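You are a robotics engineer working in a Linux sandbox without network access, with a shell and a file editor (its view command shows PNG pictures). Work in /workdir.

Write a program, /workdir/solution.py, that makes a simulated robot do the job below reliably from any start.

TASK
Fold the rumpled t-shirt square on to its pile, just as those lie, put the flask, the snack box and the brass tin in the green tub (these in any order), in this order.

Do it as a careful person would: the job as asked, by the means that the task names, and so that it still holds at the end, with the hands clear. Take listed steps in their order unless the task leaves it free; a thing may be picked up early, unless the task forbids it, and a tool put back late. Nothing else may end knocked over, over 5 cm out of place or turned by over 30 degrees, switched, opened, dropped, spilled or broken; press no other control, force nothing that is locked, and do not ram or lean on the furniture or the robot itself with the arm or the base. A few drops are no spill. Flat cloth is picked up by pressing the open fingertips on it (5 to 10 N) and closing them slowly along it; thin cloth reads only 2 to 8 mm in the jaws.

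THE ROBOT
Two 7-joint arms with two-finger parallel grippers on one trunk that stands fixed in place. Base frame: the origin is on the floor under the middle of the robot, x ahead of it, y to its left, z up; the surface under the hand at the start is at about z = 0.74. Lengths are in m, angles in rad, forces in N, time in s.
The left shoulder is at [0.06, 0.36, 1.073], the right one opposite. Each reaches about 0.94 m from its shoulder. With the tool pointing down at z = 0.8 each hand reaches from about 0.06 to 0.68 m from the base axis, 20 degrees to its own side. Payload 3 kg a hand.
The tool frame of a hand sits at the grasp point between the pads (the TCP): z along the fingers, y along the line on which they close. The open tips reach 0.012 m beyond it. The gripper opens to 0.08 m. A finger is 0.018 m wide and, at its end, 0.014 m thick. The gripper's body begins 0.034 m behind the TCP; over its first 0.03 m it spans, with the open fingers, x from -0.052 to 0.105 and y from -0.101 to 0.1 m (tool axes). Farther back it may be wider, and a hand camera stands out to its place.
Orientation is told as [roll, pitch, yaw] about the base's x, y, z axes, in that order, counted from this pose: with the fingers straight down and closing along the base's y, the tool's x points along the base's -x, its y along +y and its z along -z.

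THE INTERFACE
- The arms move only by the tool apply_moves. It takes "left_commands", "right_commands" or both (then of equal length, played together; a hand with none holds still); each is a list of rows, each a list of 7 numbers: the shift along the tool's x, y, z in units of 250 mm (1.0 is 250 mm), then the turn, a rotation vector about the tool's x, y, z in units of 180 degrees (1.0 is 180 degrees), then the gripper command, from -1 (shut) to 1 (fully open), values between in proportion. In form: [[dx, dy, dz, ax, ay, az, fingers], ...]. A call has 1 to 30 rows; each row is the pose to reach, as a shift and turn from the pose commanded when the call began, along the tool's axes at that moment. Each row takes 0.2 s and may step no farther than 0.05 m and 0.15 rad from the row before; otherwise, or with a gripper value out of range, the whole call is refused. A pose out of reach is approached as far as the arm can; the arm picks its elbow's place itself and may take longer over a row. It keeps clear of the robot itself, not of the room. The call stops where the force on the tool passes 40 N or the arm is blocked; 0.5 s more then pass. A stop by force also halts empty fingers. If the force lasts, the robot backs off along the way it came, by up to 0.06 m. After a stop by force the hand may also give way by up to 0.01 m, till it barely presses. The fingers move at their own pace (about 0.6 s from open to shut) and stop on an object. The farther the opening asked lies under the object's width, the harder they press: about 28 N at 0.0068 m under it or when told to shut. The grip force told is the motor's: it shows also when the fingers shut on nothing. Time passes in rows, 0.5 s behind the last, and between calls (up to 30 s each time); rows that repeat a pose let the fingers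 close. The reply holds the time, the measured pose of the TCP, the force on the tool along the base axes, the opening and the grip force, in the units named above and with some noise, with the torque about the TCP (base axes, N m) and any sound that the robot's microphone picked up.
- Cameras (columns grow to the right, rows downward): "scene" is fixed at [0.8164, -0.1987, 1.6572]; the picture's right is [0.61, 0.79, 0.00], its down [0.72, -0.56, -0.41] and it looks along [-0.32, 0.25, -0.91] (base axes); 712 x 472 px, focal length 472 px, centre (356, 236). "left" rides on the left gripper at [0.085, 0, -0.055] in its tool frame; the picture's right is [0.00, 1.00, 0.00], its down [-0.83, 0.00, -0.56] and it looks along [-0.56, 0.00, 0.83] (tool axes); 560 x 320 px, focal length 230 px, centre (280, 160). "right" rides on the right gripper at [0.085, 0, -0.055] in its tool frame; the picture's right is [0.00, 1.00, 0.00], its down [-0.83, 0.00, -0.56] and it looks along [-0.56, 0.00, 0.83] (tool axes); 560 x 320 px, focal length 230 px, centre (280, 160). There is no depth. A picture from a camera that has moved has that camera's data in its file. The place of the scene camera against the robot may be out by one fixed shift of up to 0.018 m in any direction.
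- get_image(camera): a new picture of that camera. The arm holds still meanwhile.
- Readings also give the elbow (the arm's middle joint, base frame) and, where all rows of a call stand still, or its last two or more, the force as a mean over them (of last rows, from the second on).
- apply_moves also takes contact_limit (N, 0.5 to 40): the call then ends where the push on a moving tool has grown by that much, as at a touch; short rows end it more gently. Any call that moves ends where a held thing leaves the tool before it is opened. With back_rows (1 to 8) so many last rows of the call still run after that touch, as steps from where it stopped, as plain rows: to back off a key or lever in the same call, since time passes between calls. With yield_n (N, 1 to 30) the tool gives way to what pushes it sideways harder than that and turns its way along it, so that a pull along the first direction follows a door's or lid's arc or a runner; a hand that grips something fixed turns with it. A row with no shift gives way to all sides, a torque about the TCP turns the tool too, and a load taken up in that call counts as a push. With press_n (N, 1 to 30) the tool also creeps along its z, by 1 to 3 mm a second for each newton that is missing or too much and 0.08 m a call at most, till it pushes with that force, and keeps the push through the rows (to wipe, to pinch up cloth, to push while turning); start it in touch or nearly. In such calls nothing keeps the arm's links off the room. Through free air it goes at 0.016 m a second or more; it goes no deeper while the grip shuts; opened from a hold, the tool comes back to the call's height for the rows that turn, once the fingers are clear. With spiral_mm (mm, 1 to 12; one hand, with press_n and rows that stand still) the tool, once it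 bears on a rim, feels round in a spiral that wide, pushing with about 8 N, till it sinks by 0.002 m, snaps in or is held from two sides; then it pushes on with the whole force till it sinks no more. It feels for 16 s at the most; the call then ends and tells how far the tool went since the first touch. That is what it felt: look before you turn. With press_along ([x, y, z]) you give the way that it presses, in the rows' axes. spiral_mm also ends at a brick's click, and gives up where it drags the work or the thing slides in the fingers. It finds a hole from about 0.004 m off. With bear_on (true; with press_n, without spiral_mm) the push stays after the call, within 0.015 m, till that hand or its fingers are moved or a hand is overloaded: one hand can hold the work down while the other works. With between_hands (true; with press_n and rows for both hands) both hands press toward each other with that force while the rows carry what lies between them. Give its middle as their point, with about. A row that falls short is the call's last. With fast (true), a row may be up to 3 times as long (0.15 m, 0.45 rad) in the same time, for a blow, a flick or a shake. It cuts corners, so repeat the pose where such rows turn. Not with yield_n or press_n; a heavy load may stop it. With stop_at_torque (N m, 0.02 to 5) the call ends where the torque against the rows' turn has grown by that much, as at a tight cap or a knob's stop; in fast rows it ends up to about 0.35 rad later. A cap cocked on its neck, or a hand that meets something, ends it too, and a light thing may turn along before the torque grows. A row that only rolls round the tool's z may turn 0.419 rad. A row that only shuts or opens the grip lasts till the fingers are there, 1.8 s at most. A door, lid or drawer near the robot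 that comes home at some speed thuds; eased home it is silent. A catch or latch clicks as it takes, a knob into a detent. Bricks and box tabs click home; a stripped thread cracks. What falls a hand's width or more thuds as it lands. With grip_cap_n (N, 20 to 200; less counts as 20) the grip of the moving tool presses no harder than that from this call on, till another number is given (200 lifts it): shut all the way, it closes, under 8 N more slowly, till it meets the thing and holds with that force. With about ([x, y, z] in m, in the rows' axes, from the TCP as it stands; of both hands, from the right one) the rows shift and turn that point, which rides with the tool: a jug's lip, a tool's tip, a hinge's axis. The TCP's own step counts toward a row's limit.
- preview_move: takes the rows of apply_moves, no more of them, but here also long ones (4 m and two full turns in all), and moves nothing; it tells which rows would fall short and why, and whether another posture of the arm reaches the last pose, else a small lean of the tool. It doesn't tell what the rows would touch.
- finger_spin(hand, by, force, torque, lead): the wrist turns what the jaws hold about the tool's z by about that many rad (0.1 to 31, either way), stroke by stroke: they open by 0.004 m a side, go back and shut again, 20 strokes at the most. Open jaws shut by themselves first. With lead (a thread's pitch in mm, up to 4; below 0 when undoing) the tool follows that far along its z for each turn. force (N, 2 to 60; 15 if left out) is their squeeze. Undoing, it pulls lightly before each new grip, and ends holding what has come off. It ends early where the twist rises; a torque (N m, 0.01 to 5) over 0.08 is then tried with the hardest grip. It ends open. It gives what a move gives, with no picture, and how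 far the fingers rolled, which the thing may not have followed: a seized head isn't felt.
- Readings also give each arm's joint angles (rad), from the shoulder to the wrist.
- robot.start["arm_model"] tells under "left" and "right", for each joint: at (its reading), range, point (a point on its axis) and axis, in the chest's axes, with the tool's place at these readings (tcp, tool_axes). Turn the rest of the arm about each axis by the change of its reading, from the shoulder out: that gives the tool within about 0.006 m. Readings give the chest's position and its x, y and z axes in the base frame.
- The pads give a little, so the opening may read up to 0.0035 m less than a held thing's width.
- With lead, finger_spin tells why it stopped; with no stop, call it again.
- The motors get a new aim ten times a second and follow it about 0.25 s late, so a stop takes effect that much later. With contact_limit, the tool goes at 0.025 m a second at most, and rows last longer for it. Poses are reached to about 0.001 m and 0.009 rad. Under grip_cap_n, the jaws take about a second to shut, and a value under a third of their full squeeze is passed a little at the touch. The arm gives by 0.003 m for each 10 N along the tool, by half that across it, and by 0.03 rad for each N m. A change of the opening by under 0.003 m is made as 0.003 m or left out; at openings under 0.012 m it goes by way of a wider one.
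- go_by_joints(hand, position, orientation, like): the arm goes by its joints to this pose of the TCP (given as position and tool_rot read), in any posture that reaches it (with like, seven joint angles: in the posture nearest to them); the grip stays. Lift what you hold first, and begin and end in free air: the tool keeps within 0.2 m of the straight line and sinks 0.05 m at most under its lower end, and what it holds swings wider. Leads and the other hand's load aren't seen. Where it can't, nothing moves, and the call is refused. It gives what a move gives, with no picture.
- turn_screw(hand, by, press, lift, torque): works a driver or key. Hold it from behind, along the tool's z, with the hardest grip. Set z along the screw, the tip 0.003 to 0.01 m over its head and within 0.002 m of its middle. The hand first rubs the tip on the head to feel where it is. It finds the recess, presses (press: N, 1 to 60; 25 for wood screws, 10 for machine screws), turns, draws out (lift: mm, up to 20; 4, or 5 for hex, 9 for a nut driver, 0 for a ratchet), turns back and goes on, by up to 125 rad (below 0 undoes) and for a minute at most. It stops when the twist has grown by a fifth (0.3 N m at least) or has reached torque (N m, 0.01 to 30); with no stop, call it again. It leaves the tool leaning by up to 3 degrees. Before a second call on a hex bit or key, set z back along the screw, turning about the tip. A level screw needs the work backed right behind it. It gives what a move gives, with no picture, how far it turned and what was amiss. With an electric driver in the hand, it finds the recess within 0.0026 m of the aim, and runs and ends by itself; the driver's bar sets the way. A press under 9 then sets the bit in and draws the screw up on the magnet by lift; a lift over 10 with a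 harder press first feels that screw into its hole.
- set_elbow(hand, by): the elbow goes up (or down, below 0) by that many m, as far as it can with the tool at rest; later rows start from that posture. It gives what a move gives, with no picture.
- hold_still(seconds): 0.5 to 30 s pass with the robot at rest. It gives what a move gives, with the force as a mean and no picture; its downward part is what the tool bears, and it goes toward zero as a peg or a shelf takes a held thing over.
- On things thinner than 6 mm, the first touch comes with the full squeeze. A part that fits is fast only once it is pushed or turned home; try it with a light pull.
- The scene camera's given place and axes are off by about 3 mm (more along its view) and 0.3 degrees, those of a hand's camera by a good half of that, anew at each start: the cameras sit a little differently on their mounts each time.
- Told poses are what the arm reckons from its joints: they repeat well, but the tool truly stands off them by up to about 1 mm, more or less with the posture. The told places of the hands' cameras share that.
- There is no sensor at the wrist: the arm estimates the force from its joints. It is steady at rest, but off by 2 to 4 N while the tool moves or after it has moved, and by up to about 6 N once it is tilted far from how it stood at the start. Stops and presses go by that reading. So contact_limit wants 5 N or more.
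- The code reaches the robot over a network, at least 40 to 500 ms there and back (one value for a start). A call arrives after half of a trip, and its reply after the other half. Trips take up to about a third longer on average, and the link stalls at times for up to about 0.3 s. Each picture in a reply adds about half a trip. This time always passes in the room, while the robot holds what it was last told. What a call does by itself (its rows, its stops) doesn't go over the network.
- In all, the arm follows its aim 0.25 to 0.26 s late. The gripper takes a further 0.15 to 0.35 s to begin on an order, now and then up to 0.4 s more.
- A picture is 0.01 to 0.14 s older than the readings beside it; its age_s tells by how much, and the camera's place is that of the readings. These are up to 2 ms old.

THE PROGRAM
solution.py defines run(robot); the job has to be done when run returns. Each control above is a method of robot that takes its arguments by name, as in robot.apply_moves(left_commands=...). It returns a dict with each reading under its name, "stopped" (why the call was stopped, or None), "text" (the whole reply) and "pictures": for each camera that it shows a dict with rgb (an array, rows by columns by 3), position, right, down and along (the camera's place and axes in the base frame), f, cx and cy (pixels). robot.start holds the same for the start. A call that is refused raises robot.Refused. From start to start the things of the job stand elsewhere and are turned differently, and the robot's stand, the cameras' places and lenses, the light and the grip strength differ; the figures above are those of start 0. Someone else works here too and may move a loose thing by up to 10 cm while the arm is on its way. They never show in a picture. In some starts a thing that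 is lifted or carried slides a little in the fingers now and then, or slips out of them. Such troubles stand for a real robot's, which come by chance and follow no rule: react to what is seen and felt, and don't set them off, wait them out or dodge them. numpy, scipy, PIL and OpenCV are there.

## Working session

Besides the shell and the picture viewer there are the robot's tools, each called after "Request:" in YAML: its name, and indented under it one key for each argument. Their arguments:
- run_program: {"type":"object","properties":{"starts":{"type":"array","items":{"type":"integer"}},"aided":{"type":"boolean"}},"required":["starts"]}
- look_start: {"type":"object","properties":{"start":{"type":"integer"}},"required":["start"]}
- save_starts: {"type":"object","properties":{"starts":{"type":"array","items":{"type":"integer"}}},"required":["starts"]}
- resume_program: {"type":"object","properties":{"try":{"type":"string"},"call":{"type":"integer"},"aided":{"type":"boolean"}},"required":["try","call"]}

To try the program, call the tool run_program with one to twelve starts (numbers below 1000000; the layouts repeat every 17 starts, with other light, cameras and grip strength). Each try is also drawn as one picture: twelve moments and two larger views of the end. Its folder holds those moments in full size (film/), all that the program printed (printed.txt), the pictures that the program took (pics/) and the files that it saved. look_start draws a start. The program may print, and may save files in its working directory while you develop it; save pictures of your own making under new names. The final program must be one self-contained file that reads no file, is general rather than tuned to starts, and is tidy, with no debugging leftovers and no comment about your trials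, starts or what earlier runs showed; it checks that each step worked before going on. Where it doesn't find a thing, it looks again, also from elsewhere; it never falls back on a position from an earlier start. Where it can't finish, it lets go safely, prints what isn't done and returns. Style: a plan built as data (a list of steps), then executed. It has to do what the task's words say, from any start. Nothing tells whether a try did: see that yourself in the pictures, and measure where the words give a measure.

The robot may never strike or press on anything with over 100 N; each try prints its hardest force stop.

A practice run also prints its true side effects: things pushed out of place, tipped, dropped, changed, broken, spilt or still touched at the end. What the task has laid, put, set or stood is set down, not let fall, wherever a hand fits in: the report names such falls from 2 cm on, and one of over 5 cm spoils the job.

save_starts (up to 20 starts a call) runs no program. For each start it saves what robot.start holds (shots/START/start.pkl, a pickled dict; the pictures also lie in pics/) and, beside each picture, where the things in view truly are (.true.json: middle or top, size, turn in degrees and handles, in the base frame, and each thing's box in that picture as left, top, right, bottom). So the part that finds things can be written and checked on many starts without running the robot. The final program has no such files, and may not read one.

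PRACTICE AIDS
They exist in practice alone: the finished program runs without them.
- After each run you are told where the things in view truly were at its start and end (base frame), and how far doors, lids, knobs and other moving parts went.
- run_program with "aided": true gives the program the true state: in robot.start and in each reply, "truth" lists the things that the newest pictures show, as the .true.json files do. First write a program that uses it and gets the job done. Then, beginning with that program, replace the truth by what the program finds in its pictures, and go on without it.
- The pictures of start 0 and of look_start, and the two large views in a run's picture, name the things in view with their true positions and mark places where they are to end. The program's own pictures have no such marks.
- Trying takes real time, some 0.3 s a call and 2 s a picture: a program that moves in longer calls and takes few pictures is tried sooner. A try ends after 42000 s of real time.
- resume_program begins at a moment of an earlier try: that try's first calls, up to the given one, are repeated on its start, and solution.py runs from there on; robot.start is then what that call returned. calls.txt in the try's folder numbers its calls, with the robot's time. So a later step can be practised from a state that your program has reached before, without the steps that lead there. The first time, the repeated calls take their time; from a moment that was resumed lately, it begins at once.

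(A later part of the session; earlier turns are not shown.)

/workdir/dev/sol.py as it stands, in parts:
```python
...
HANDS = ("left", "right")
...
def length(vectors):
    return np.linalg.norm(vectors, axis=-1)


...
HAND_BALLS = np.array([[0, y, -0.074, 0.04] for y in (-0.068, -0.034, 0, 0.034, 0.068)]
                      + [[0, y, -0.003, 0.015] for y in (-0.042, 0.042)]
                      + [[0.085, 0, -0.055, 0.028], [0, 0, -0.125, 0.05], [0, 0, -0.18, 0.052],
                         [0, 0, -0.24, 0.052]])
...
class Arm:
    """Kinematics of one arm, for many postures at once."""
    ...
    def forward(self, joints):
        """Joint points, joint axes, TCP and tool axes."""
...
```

Request:
run_program:
  starts: [5,22,39]
  aided: true

```text
start 5: the program ran to its end; ended at 75 s after 33 calls; force stops 0; side effects: none; picture: runs/018_start5/film.png
truly, at the start (base frame, m): yellow t-shirt middle [0.497, -0.245, 0.766], its own corners (two of the hem, then the upper outer ends) [[0.515, -0.251, 0.741], [0.479, -0.194, 0.741], [0.456, -0.159, 0.745], [0.565, -0.317, 0.741]], the middle of its top edge [0.493, -0.13, 0.741], 24% lying open; flask middle [0.333, 0.144, 0.807], turned 19.0 degrees; school basket top [0.487, 0.232, 0.745], turned 4.0 degrees; snack box middle [0.389, -0.044, 0.758], turned -123.0 degrees; brass tin middle [0.733, -0.047, 0.762], turned -88.0 degrees; green tub middle [0.487, 0.232, 0.765], turned 4.0 degrees; folded yellow t-shirt middle [0.491, -0.555, 0.771], turned -89.0 degrees
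truly, at the end (base frame, m): yellow t-shirt middle [0.497, -0.245, 0.766], its own corners (two of the hem, then the upper outer ends) [[0.515, -0.251, 0.741], [0.479, -0.194, 0.741], [0.456, -0.159, 0.745], [0.565, -0.317, 0.741]], the middle of its top edge [0.493, -0.13, 0.741], 24% lying open; flask middle [0.333, 0.144, 0.807], turned 19.0 degrees; school basket top [0.487, 0.232, 0.745], turned 4.0 degrees; snack box middle [0.389, -0.044, 0.758], turned -123.0 degrees; brass tin middle [0.733, -0.047, 0.762], turned -88.0 degrees; green tub middle [0.487, 0.232, 0.765], turned 4.0 degrees; folded yellow t-shirt middle [0.491, -0.555, 0.771], turned -89.0 degrees; folded yellow t-shirt middle [0.49, -0.563, 0.75], turned -91.0 degrees

start 22: the program ran to its end; ended at 102 s after 35 calls; force stops 0; side effects: none; picture: runs/018_start22/film.png
truly, at the start (base frame, m): yellow t-shirt middle [0.497, -0.245, 0.766], its own corners (two of the hem, then the upper outer ends) [[0.515, -0.251, 0.741], [0.479, -0.194, 0.741], [0.456, -0.159, 0.745], [0.565, -0.317, 0.741]], the middle of its top edge [0.493, -0.13, 0.741], 24% lying open; flask middle [0.333, 0.144, 0.807], turned 19.0 degrees; school basket top [0.487, 0.232, 0.745], turned 4.0 degrees; snack box middle [0.389, -0.044, 0.758], turned -123.0 degrees; brass tin middle [0.733, -0.047, 0.762], turned -88.0 degrees; green tub middle [0.487, 0.232, 0.765], turned 4.0 degrees; folded yellow t-shirt middle [0.491, -0.555, 0.771], turned -89.0 degrees; folded yellow t-shirt middle [0.49, -0.563, 0.75], turned -91.0 degrees
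truly, at the end (base frame, m): yellow t-shirt middle [0.497, -0.245, 0.766], its own corners (two of the hem, then the upper outer ends) [[0.515, -0.251, 0.741], [0.479, -0.194, 0.741], [0.456, -0.159, 0.745], [0.565, -0.317, 0.741]], the middle of its top edge [0.493, -0.13, 0.741], 24% lying open; flask middle [0.333, 0.144, 0.807], turned 19.0 degrees; snack box middle [0.389, -0.044, 0.758], turned -123.0 degrees; brass tin middle [0.733, -0.047, 0.762], turned -88.0 degrees; green tub middle [0.487, 0.232, 0.765], turned 4.0 degrees; folded yellow t-shirt middle [0.491, -0.555, 0.771], turned -89.0 degrees; folded yellow t-shirt middle [0.49, -0.563, 0.75], turned -91.0 degrees

start 39: the program ran to its end; ended at 78 s after 32 calls; force stops 0; side effects: none; picture: runs/018_start39/film.png
truly, at the start (base frame, m): yellow t-shirt middle [0.497, -0.245, 0.766], its own corners (two of the hem, then the upper outer ends) [[0.515, -0.251, 0.741], [0.479, -0.194, 0.741], [0.456, -0.159, 0.745], [0.565, -0.317, 0.741]], the middle of its top edge [0.493, -0.13, 0.741], 24% lying open; flask middle [0.333, 0.144, 0.807], turned 19.0 degrees; school basket top [0.487, 0.232, 0.745], turned 4.0 degrees; snack box middle [0.389, -0.044, 0.758], turned -123.0 degrees; brass tin middle [0.733, -0.047, 0.762], turned -88.0 degrees; green tub middle [0.487, 0.232, 0.765], turned 4.0 degrees; folded yellow t-shirt middle [0.491, -0.555, 0.771], turned -89.0 degrees; folded yellow t-shirt middle [0.49, -0.563, 0.75], turned -91.0 degrees
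truly, at the end (base frame, m): yellow t-shirt middle [0.497, -0.245, 0.766], its own corners (two of the hem, then the upper outer ends) [[0.515, -0.251, 0.741], [0.479, -0.194, 0.741], [0.456, -0.159, 0.745], [0.565, -0.317, 0.741]], the middle of its top edge [0.493, -0.13, 0.741], 24% lying open; flask middle [0.333, 0.144, 0.807], turned 19.0 degrees; school basket top [0.487, 0.232, 0.745], turned 4.0 degrees; snack box middle [0.389, -0.044, 0.758], turned -123.0 degrees; brass tin middle [0.733, -0.047, 0.762], turned -88.0 degrees; green tub middle [0.487, 0.232, 0.765], turned 4.0 degrees; folded yellow t-shirt middle [0.491, -0.555, 0.771], turned -89.0 degrees; folded yellow t-shirt middle [0.49, -0.563, 0.75], turned -91.0 degrees
```

```bash
cd /workdir; grep -h '^## PREVIEW' runs/018_start5/log.txt | head -2 | cut -c1-900; grep -h '^## case\|^##  \|TROUBLE' runs/018_*/log.txt | sed 's/hand out of reach, approached as far as the arm can//g; s/the arm would meet//g' | cut -c1-200
```

```text
## PREVIEW {'stopped': None, 'text': 'left hand would fall short: row 1, 2 (row 1: the arm is stretched; short by 0.092 m and 0.0 rad; no clear posture reaches the last pose from here; it does with the tool turned by [-0.367, -0.367, 0.0] rad about the base axes)\nright hand would fall short: row 2 (row 2: the arm would meet the other arm; short by 0.022 m and 0.07 rad; another posture of the arm reaches the last pose)', 'left hand would fall short': 'row 1, 2 (row 1: the arm is stretched; short by 0.092 m and 0.0 rad; no clear posture reaches the last pose from here; it does with the tool turned by [-0.367, -0.367, 0.0] rad about the base axes)', 'right hand would fall short': 'row 2 (row 2: the arm would meet the other arm; short by 0.022 m and 0.07 rad; another posture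 of the arm reaches the last pose)', 'truth': [{'name': 'yellow t-shirt', 'centre': [0.497, -0.245, 0.766], 'corners':
## PREVIEW {'stopped': None, 'text': 'left hand would fall short: row 2 (row 2: the arm would meet the other arm; short by 0.025 m and 0.07 rad; another posture of the arm reaches the last pose)\nright hand would fall short: row 2 (row 2: the arm would meet the other arm; short by 0.038 m and 0.105 rad; another posture of the arm reaches the last pose)', 'left hand would fall short': 'row 2 (row 2: the arm would meet the other arm; short by 0.025 m and 0.07 rad; another posture of the arm reaches the last pose)', 'right hand would fall short': 'row 2 (row 2: the arm would meet the other arm; short by 0.038 m and 0.105 rad; another posture of the arm reaches the last pose)', 'truth': [{'name': 'yellow t-shirt', 'centre': [0.497, -0.245, 0.766], 'corners': [[0.599, -0.334, 0.747], [0.528, -0.135, 0.748], [0.384, -0.212, 0.745], [0.436, -0.325, 0.771]], 'top_z': 0.813, 'own_corners': [[0.51
## case left -0.3 0.56 0 0.3 False ('0.242', [4, 4]) ['left : row 1 (row 1: the arm is stretched; short by 0.017 m and 0.0 rad)']
##   apart False ('0.261', [4, 4])
## case left -0.1 0.56 0 0.3 True ('0.039', [14, 4]) ['left : row 10 (row 10: the arm is stretched; short by 0.005 m and 0.0 rad)']
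##   tight False ('0.053', [16, 9]) []
##   apart True ('0.045', [14, 4])
## case right -0.3 0.56 0 0.3 True ('-0.058', [10, 14]) []
##   tight False ('0.020', [10, 14]) []
##   apart True ('0.037', [10, 13])
## case right -0.1 0.56 0 0.3 True ('0.008', [10, 14]) []
##   tight False ('0.051', [9, 15]) []
##   apart True ('0.093', [0, 14])
## case left -0.3 0.44 0 0 False ('0.071', [16, 9]) ['left : row 10 (row 10: the arm is stretched; short by 0.015 m and 0.0 rad)', 'right : row 10 (row 10:  the other arm; short by 0.011 m and 0.0 rad
##   apart False ('0.120', [16, 9])
## case left -0.1 0.44 0 0 False ('0.068', [16, 9]) []
##   apart True ('0.142', [16, 9])
## case right -0.3 0.44 0 0 False ('0.066', [9, 16]) ['left : row 9 (row 9:  the other arm; short by 0.011 m and 0.0 rad)', 'right : row 9 (row 9:  the other arm; short by 0.011 m and 0.0 rad)']
##   apart True ('0.116', [10, 15])
## case right -0.1 0.44 0 0 False ('0.068', [9, 16]) ['left : row 10 (row 10:  the other arm; short by 0.011 m and 0.0 rad)', 'right : row 10 (row 10:  the other arm; short by 0.011 m and 0.0 rad)']
##   apart True ('0.139', [9, 16])
## case left -0.3 0.5 0.7 0.15 False ('0.116', [4, 4]) ['left : row 6 (row 6: the arm is stretched; short by 0.012 m and 0.0 rad)']
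##   apart False ('0.140', [4, 4])
## case left -0.1 0.5 0.7 0.15 True ('0.065', [16, 9]) []
##   tight False ('0.059', [16, 9]) []
##   apart True ('0.125', [15, 9])
## case right -0.3 0.5 0.7 0.15 False ('0.021', [10, 15]) ['left : row 10 (row 10:  the other arm; short by 0.018 m and 0.0 rad)']
##   apart True ('0.065', [10, 14])
## case right -0.1 0.5 0.7 0.15 False ('0.077', [10, 15]) ['left : row 8 (row 8:  the other arm; short by 0.004 m and 0.0 rad)']
##   apart True ('0.137', [10, 15])
```

```bash
cd /workdir; cat > /tmp/g.py <<'E'
import pickle,numpy as np,sys,glob,re
sys.path.insert(0,'/workdir/dev')
from sol import *
def load(f):
    f=open(f,'rb'); R=[]
    while 1:
        try: R.append(pickle.load(f))
        except EOFError: return R
def pts(A,q):
    p,_,tcp,tool=A.forward(np.array(q)[None]); p=p[0]; t=tcp[0]; z=tool[0][:,2]
    return dict(tcp=t,h=t-.07*z,f=t-.14*z,j7=p[6],w=p[5],e=p[3])
def seg(a,b,c,d):
    s=np.linspace(0,1,41)[:,None]; return length((a+s*(b-a))[:,None]-(c+s*(d-c))[None]).min()
for d in sorted(glob.glob('/workdir/runs/018*'))+['/workdir/runs/017_start7','/workdir/runs/017_start5','/workdir/runs/015_start56','/workdir/runs/014_start56']:
    n=int(d.split('start')[1])%17; st=pickle.load(open(f'/workdir/shots/{n}/start.pkl','rb')); A={h:Arm(st['arm_model'][h],np.array(st['chest position'])) for h in HANDS}
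    try: R=load(d+'/readings.pk')
    except FileNotFoundError: continue
    for r in R:
        l,q=pts(A['left'],r['left_joint angles']),pts(A['right'],r['right_joint angles']); meet=[v for k,v in r.items() if 'reach' in k and 'other arm' in str(v)]
        D=[seg(l[a],l[b],q[c],q[e]) for a,b,c,e in[('tcp','tcp','tcp','tcp'),('h','h','h','h'),('f','f','f','f'),('j7','j7','j7','j7'),('w','w','w','w'),('h','j7','h','j7'),('tcp','w','tcp','w')]]+[min(seg(l['h'],l['j7'],q['w'],q['e']),seg(q['h'],q['j7'],l['w'],l['e'])),seg(l['w'],l['e'],q['w'],q['e'])]
        if meet and r['time']<602 or min(D)<.2 and r['time']<602: print(d[-11:],r['time'],'MEET' if meet else '    ',' '.join('%3d'%(1000*x) for x in D),re.findall(r'short by ([\d.]+)',str(meet)))
E
echo "tcp h f j7 w hand tcp-w hand/forearm fore/fore"; python3 /tmp/g.py
```

```text
tcp h f j7 w hand tcp-w hand/forearm fore/fore
018_start22 34.5      169 210 251 228 313 210 169 181 260 []
018_start22 37.2      134 160 186 171 267 160 134 192 259 []
018_start22 38.9      223 249 276 261 329 249 222 190 265 []
018_start22 65.2      169 210 252 228 276 210 168 174 135 []
018_start22 69.2      154 189 225 204 274 189 153 177 216 []
018_start22 70.6      254 290 326 305 363 290 253 195 238 []
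018_start22 93.6      169 211 253 229 270 211 169 187 215 []
018_start22 97.6      135 161 188 173 255 161 134 192 252 []
018_start39 14.9 MEET 182 182 182 182 267 182 181 223 267 ['0.011']
018_start39 32.6      178 178 178 178 278 178 178 219 278 []
018_start39 55.8 MEET 198 198 197 197 276 197 197 219 276 ['0.011', '0.011']
018_start39 74.9 MEET 184 184 184 184 280 184 184 221 280 ['0.011', '0.011']
/018_start5 29.8      170 190 211 199 274 190 169 207 269 []
/018_start5 32.2      149 165 181 172 271 165 149 206 271 []
/018_start5 54.9 MEET 170 191 212 200 259 191 169 189 229 ['0.018']
/018_start5 72.0 MEET 188 207 227 216 293 207 188 225 279 ['0.004']
/017_start7 406.2      239 207 177 194 263 193 237 252 263 []
/017_start7 407.9      236 205 176 192 268 192 235 254 268 []
/017_start7 408.8      237 205 176 192 268 192 235 254 268 []
/017_start7 414.4      234 203 174 190 267 190 233 252 267 []
/017_start7 579.5      152 152 152 152 276 152 152 241 276 []
/017_start7 581.2      152 151 151 151 278 151 152 241 278 []
/017_start7 582.1      152 152 152 152 279 152 152 243 279 []
/017_start7 582.9      152 152 152 152 279 152 152 242 279 []
/017_start7 588.6      153 153 154 153 280 153 153 243 280 []
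/017_start7 594.7      161 203 244 221 328 203 161 222 297 []
/017_start7 600.0 MEET 162 203 244 220 242 203 161 213 222 ['0.018']
/017_start7 601.0 MEET 162 184 206 193 205 184 158 184 198 ['0.003', '0.0']
/017_start5 138.0 MEET 283 258 234 248 266 242 264 288 266 ['0.021']
015_start56 582.5       97 128 159 142 264 128  97 221 264 []
015_start56 584.1       97 129 160 142 263 129  97 219 263 []
015_start56 584.9       97 128 160 142 262 128  97 218 262 []
015_start56 585.8       96 127 159 141 261 127  96 217 261 []
015_start56 592.4       97 128 159 141 262 128  97 218 262 []
015_start56 597.5      105 178 257 212 373 178 105 268 372 []
015_start56 601.7       96 127 158 140 247 127  96 195 247 []
014_start56 437.9      163 205 246 222 292 205 163 202 242 []
014_start56 439.5      162 204 245 221 290 204 162 206 245 []
014_start56 440.3      162 204 245 222 289 204 162 206 244 []
014_start56 441.1      162 204 245 221 289 204 162 207 245 []
014_start56 441.9      163 204 245 222 289 204 162 207 245 []
014_start56 442.8      162 203 244 221 289 203 162 207 245 []
014_start56 448.4      163 205 246 222 290 205 163 207 246 []
014_start56 453.6      162 209 257 230 334 209 162 259 321 []
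014_start56 458.0      161 191 221 204 254 191 160 197 254 []
014_start56 459.4      161 191 222 204 255 191 160 198 255 []
014_start56 461.6      161 194 228 209 277 194 161 213 277 []
```

```bash
cd /workdir; grep -h -B1 '^##   tight\|^## case right -0.1 0.44' runs/018_*/log.txt | grep -v '^--' | cut -c1-260; grep -h '^## PREVIEW' runs/018_*/log.txt | sed -E "s/, '(left|right) hand would fall short.*//; s/, 'truth.*//; s/the arm would meet//g; s/hand would fall short//g; s/another posture of the arm reaches the last pose/AP/g" | cut -c38-260
```

```text
13 t=37.2/83 _run_code<_run_module_as_main 10 |l 0.627 -0.095 0.999 F1 2 -1.4 w3.6 g0 |r 0.493 -0.101 1.000 F2 0 -0.7 w3.6 g0 !! ['stopped in row 5 (left hand): the arm was blocked (arm near the other arm); the commanded ']
##   tight False ('0.053', [16, 9]) []
21 t=69.2/150 _run_code<_run_module_as_main 10 |l 0.483 -0.300 1.000 F-0 3 0.8 w3.6 g0 |r 0.637 -0.300 1.000 F2 -0 0.1 w3.6 g0 !! ['stopped in row 3 (left hand): the arm was blocked (arm near the other arm); the commanded ']
##   tight False ('0.020', [10, 14]) []
29 t=97.6/212 _run_code<_run_module_as_main 10 |l 0.492 -0.100 1.000 F2 0 -1.5 w3.6 g0 |r 0.627 -0.100 1.000 F2 -0 -1.3 w3.6 g0 !! ['stopped in row 5 (left hand): the arm was blocked (arm near the other arm); the commanded ']
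##   tight False ('0.051', [9, 15]) []
26 t=74.9/168 _run_code<_run_module_as_main 10 |l 0.356 -0.065 1.000 F2 -1 -0.3 w2.1 g0 |r 0.526 -0.134 1.000 F-0 1 0.5 w2.5 g0 !! ['left hand out of reach, approached as far as the arm can: row 10 (row 10: the arm would me', 'right hand out of reach, approach
## case right -0.1 0.44 0 0 False ('0.068', [9, 16]) ['left hand out of reach, approached as far as the arm can: row 10 (row 10: the arm would meet the other arm; short by 0.011 m and 0.0 rad)', 'right hand out of reach, approached as far as the arm can: row 1
13 t=32.2/75 _run_code<_run_module_as_main 10 |l 0.574 -0.099 0.999 F1 -0 -0.8 w2.2 g0 |r 0.425 -0.100 0.999 F1 0 -0.7 w3.3 g0 !! ['stopped in row 4 (left hand): the arm was blocked (arm near the other arm); the commanded ']
##   tight False ('0.059', [16, 9]) []
'left : row 1, 2 (row 1: the arm is stretched; short by 0.197 m and 0.0 rad; no clear posture reaches the last pose from here)'
'left : row 1, 2 (row 1: the arm is stretched; short by 0.005 m and 0.0 rad; AP)\nright : row 2 (row 2:  the other arm; short by 0.034 m and 0.209 rad; AP)'
'left : row 2 (row 2:  the other arm; short by 0.034 m and 0.209 rad; no clear posture reaches the last pose from here; it does with the tool turned by [-0.524, 0.0, 0.0] rad about the base axes)\nright : row 2 (row 2:  the
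'left : row 2 (row 2:  the other arm; short by 0.042 m and 0.262 rad; AP)\nright : row 2 (row 2:  the other arm; short by 0.018 m and 0.105 rad; AP)'
'left : row 1 (row 1: the arm is stretched; short by 0.015 m and 0.0 rad; AP)\nright : row 1 (row 1:  the other arm; short by 0.011 m and 0.0 rad; AP)'
'every row is in reach', 'every row is in reach': ''
'left : row 1 (row 1:  the other arm; short by 0.031 m and 0.0 rad; AP)\nright : row 1 (row 1:  the other arm; short by 0.021 m and 0.0 rad; AP)'
'left : row 1 (row 1:  the other arm; short by 0.011 m and 0.0 rad; AP)\nright : row 1 (row 1:  the other arm; short by 0.011 m and 0.0 rad; AP)'
'left : row 1, 2 (row 1: the arm is stretched; short by 0.092 m and 0.0 rad; no clear posture reaches the last pose from here; it does with the tool turned by [-0.367, -0.367, 0.0] rad about the base axes)\nright : row 2 (r
'left : row 2 (row 2:  the other arm; short by 0.025 m and 0.07 rad; AP)\nright : row 2 (row 2:  the other arm; short by 0.038 m and 0.105 rad; AP)'
'left : row 1, 2 (row 1:  the other arm; short by 0.018 m and 0.0 rad; AP)\nright : row 1, 2 (row 1:  the other arm; short by 0.01 m and 0.0 rad; AP)'
'left : row 1 (row 1:  the other arm; short by 0.029 m and 0.0 rad; AP)\nright : row 2 (row 2:  the other arm; short by 0.039 m and 0.122 rad; AP)'
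```

```bash
cd /workdir; cat > /tmp/g2.py <<'E'
import pickle,numpy as np,sys,glob,re,itertools
sys.path.insert(0,'/workdir/dev')
from sol import *
def load(f):
    f=open(f,'rb'); R=[]
    while 1:
        try: R.append(pickle.load(f))
        except EOFError: return R
S=[]
for d in sorted(glob.glob('/workdir/runs/01[3-8]*')):
    n=int(d.split('start')[1])%17; st=pickle.load(open(f'/workdir/shots/{n}/start.pkl','rb')); A={h:Arm(st['arm_model'][h],np.array(st['chest position'])) for h in HANDS}
    try: R=load(d+'/readings.pk')
    except FileNotFoundError: continue
    for r in R:
        k='M' if any('reach' in k and 'other arm' in str(v) for k,v in r.items()) else 'B' if 'near the other' in str(r['stopped']) else '.'
        if '017_start7' in d and r['time']>601.5: continue
        S.append((k,d[-11:],r['time'],{h:[a[0] for a in A[h].forward(np.array(r[h+'_joint angles'])[None])] for h in HANDS}))
print(st['arm_model']['left']['axis'][5],st['arm_model']['right']['axis'][5])
def balls(F,s,s7):
    p,ax,t,R=F; e,w=p[3],p[5]; a=s*ax[5]; z=R[:,2]
    B=[(e,.07),(e+(w-e)*.25,.06),(e+(w-e)*.45+.02*a,.055),(e+(w-e)*.65+.07*a,.035),(e+(w-e)*.82+.08*a,.04),(w+.075*a,.055),(w,.05)]
    B+=[(t+R@b[:3],b[3]) for b in HAND_BALLS]+[(t+R@[s7*.06,0,-.13],.03)]
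    return np.array([b[0] for b in B]),np.array([b[1] for b in B])
for sl,sr,s7 in itertools.product((1,-1),(1,-1),(1,-1)):
    out={'M':[],'B':[],'.':[]}
    for k,d,t,F in S:
        if length(F['left'][2]-F['right'][2])>.4: continue
        (a,ra),(b,rb)=balls(F['left'],sl,s7),balls(F['right'],sr,s7); g=length(a[:,None]-b[None])-ra[:,None]-rb; out[k].append(int(1000*g.min()))
    print(sl,sr,s7,'M',out['M'],'B',out['B'],'ok',sorted(out['.'])[:10])
E
python3 /tmp/g2.py
```

```text
[0.3425, 0.9395, 0.0009] [-0.3255, 0.9455, -0.0004]
1 1 1 M [57, 55, 55, 1, 56, 2, -28, 79, 13, 21, -20, 25] B [77, -22, 6, 74, 77] ok [-45, -2, 2, 4, 23, 24, 28, 33, 34, 36]
1 1 -1 M [57, 55, 55, -6, 45, 2, -28, 23, 13, 21, -20, 25] B [5, -22, 6, 14, 0] ok [-45, -28, -27, -27, -27, -25, -22, -21, -21, -20]
1 -1 1 M [57, 55, 55, 51, 56, 76, 50, 79, 89, 80, 74, 103] B [77, 54, 78, 74, 77] ok [-45, 36, 37, 37, 38, 39, 43, 43, 44, 47]
1 -1 -1 M [57, 55, 55, -6, 45, 64, 25, 23, 53, 25, 31, 62] B [5, 43, 7, 14, 0] ok [-45, -28, -27, -27, -27, -25, -22, -21, -21, -20]
-1 1 1 M [9, 5, 5, 1, 5, 28, -21, 25, 13, 21, -20, 25] B [6, -22, 6, 22, 9] ok [-45, -2, 2, 4, 7, 8, 12, 12, 13, 13]
-1 1 -1 M [9, 5, 5, -6, 5, 28, -21, 23, 13, 21, -20, 25] B [5, -22, 6, 14, 0] ok [-45, -28, -27, -27, -27, -25, -22, -21, -21, -20]
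-1 -1 1 M [9, 5, 5, 51, 5, 80, 62, 25, 89, 80, 74, 103] B [6, 54, 78, 22, 9] ok [-45, 7, 8, 12, 12, 13, 13, 13, 13, 13]
-1 -1 -1 M [9, 5, 5, -6, 5, 64, 25, 23, 53, 25, 31, 62] B [5, 43, 7, 14, 0] ok [-45, -28, -27, -27, -27, -25, -22, -21, -21, -20]
```

```bash
cd /workdir; sed -n '/STEP spread/,/STEP fetch/p' runs/017_start7/log.txt | grep -E '^[0-9]+ t=' | awk '{split($2,a,"[=/]"); printf "%s:%s %.1f/%d; ", substr($3,1,9),$4,a[2]-t,a[3]-r; t=a[2]; r=a[3]}'; echo; grep -E '^[0-9]+ t=' runs/017_start7/log.txt | sed -n '/fetch\|slide_pile/,$p' | head -0; sed -n '/STEP fetch/,/STEP fold/p' runs/017_start7/log.txt | grep -v 'look_down\|PIC\|take_post\|go_home' | cut -c1-120
```

```text
go_home<b:8 315.9/677; take_post:12 3.1/8; enter<beg:6 2.0/5; look_down:6 2.9/9; go_home<b:6 3.6/12; take_post:J 2.4/7; enter<beg:7 2.1/5; pinch<g:5 2.6/68; pinch<g:1 1.1/33; pinch<g:1 5.7/145; lift<hang:30 6.6/129; lift<hang:3 1.3/22; swing_out:9 2.6/40; take_post:J 2.6/36; enter<cat:10 2.7/40; catch<g:1 0.9/14; catch<g:6 2.1/35; catch<g:6 2.1/45; catch<g:14 3.8/67; catch<g:1 1.4/29; lay<g:30 7.0/137; lay<g:3 1.4/29; lay<g:1 1.3/26; lay<g:6 1.9/32; go_home<b:8 2.6/6; take_post:J 2.0/6; enter<beg:10 2.8/6; look_down:7 3.1/9; go_home<b:10 8.3/25; take_post:J 3.5/10; take_post:J 1.6/3; enter<beg:13 3.2/9; pinch<g:5 1.7/18; pinch<g:1 0.9/15; pinch<g:1 5.6/109; lift<hand:20 5.5/126; lay<g:24 5.5/169; lay<g:1 2.0/57; lay<g:7 3.0/44; go_home<b:10 3.6/13; take_post:J 3.1/8; enter<beg:9 2.6/7; look_down:7 2.3/8; go_home<b:11 3.7/11; take_post:J 1.3/4; enter<beg:10 2.8/7; go_home<b:10 6.3/21; take_post:J 3.2/8; take_post:13 3.3/9; enter<beg:10 3.4/10; pinch<g:5 1.8/24; pinch<g:1 0.9/20; pinch<g:1 5.6/132; lift<hand:18 4.4/118; lay<g:14 4.2/113; lay<g:1 2.0/41; lay<g:7 2.1/22; go_home<b:17 4.2/12; take_post:J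 4.4/9; enter<beg:8 2.3/6; look_down:7 2.3/6; go_home<b:8 3.1/8; take_post:J 1.1/3; enter<beg:8 2.3/5; 
## STEP fetch the pile
  choice 0.0 {'right': [0.0, -0.43, -0.0]}
229 t=514.3/2907 enter<begin 10 |r 0.494 -0.707 1.056 F1 1 0.4 w80.0 g0
  # see ('pile', [0.44, -0.707], np.float64(0.02))
  choice 0.0 {'right': [-1.55, -0.0, 0.25]}
233 t=524.5/2928 enter<begin 16 |r 0.440 -0.838 0.834 F1 1 -2.4 w80.0 g0
234 t=528.0/2935 slide_pile<fetch_pile 2 |r 0.440 -0.837 0.763 F-0 1 -1.2 w80.0 g0
235 t=530.1/2942 slide_pile<fetch_pile 7 |r 0.441 -0.792 0.763 F1 1 -1.2 w80.0 g0
236 t=536.4/2980 slide_pile<fetch_pile 28 |r 0.440 -0.235 0.763 F1 0 0.5 w80.0 g0
237 t=538.4/2986 slide_pile<fetch_pile 3 |r 0.441 -0.260 0.834 F-0 0 -1.3 w80.0 g0
  choice 0.0 {'left': [-3.14, 0.43, 0.0]}
240 t=545.4/3006 enter<begin 12 |l 0.386 -0.131 1.057 F-0 1 -1.3 w80.0 g0
  # see ('pile', [0.424, -0.13], np.float64(0.08))
## STEP fold the shirt on to the pile
```

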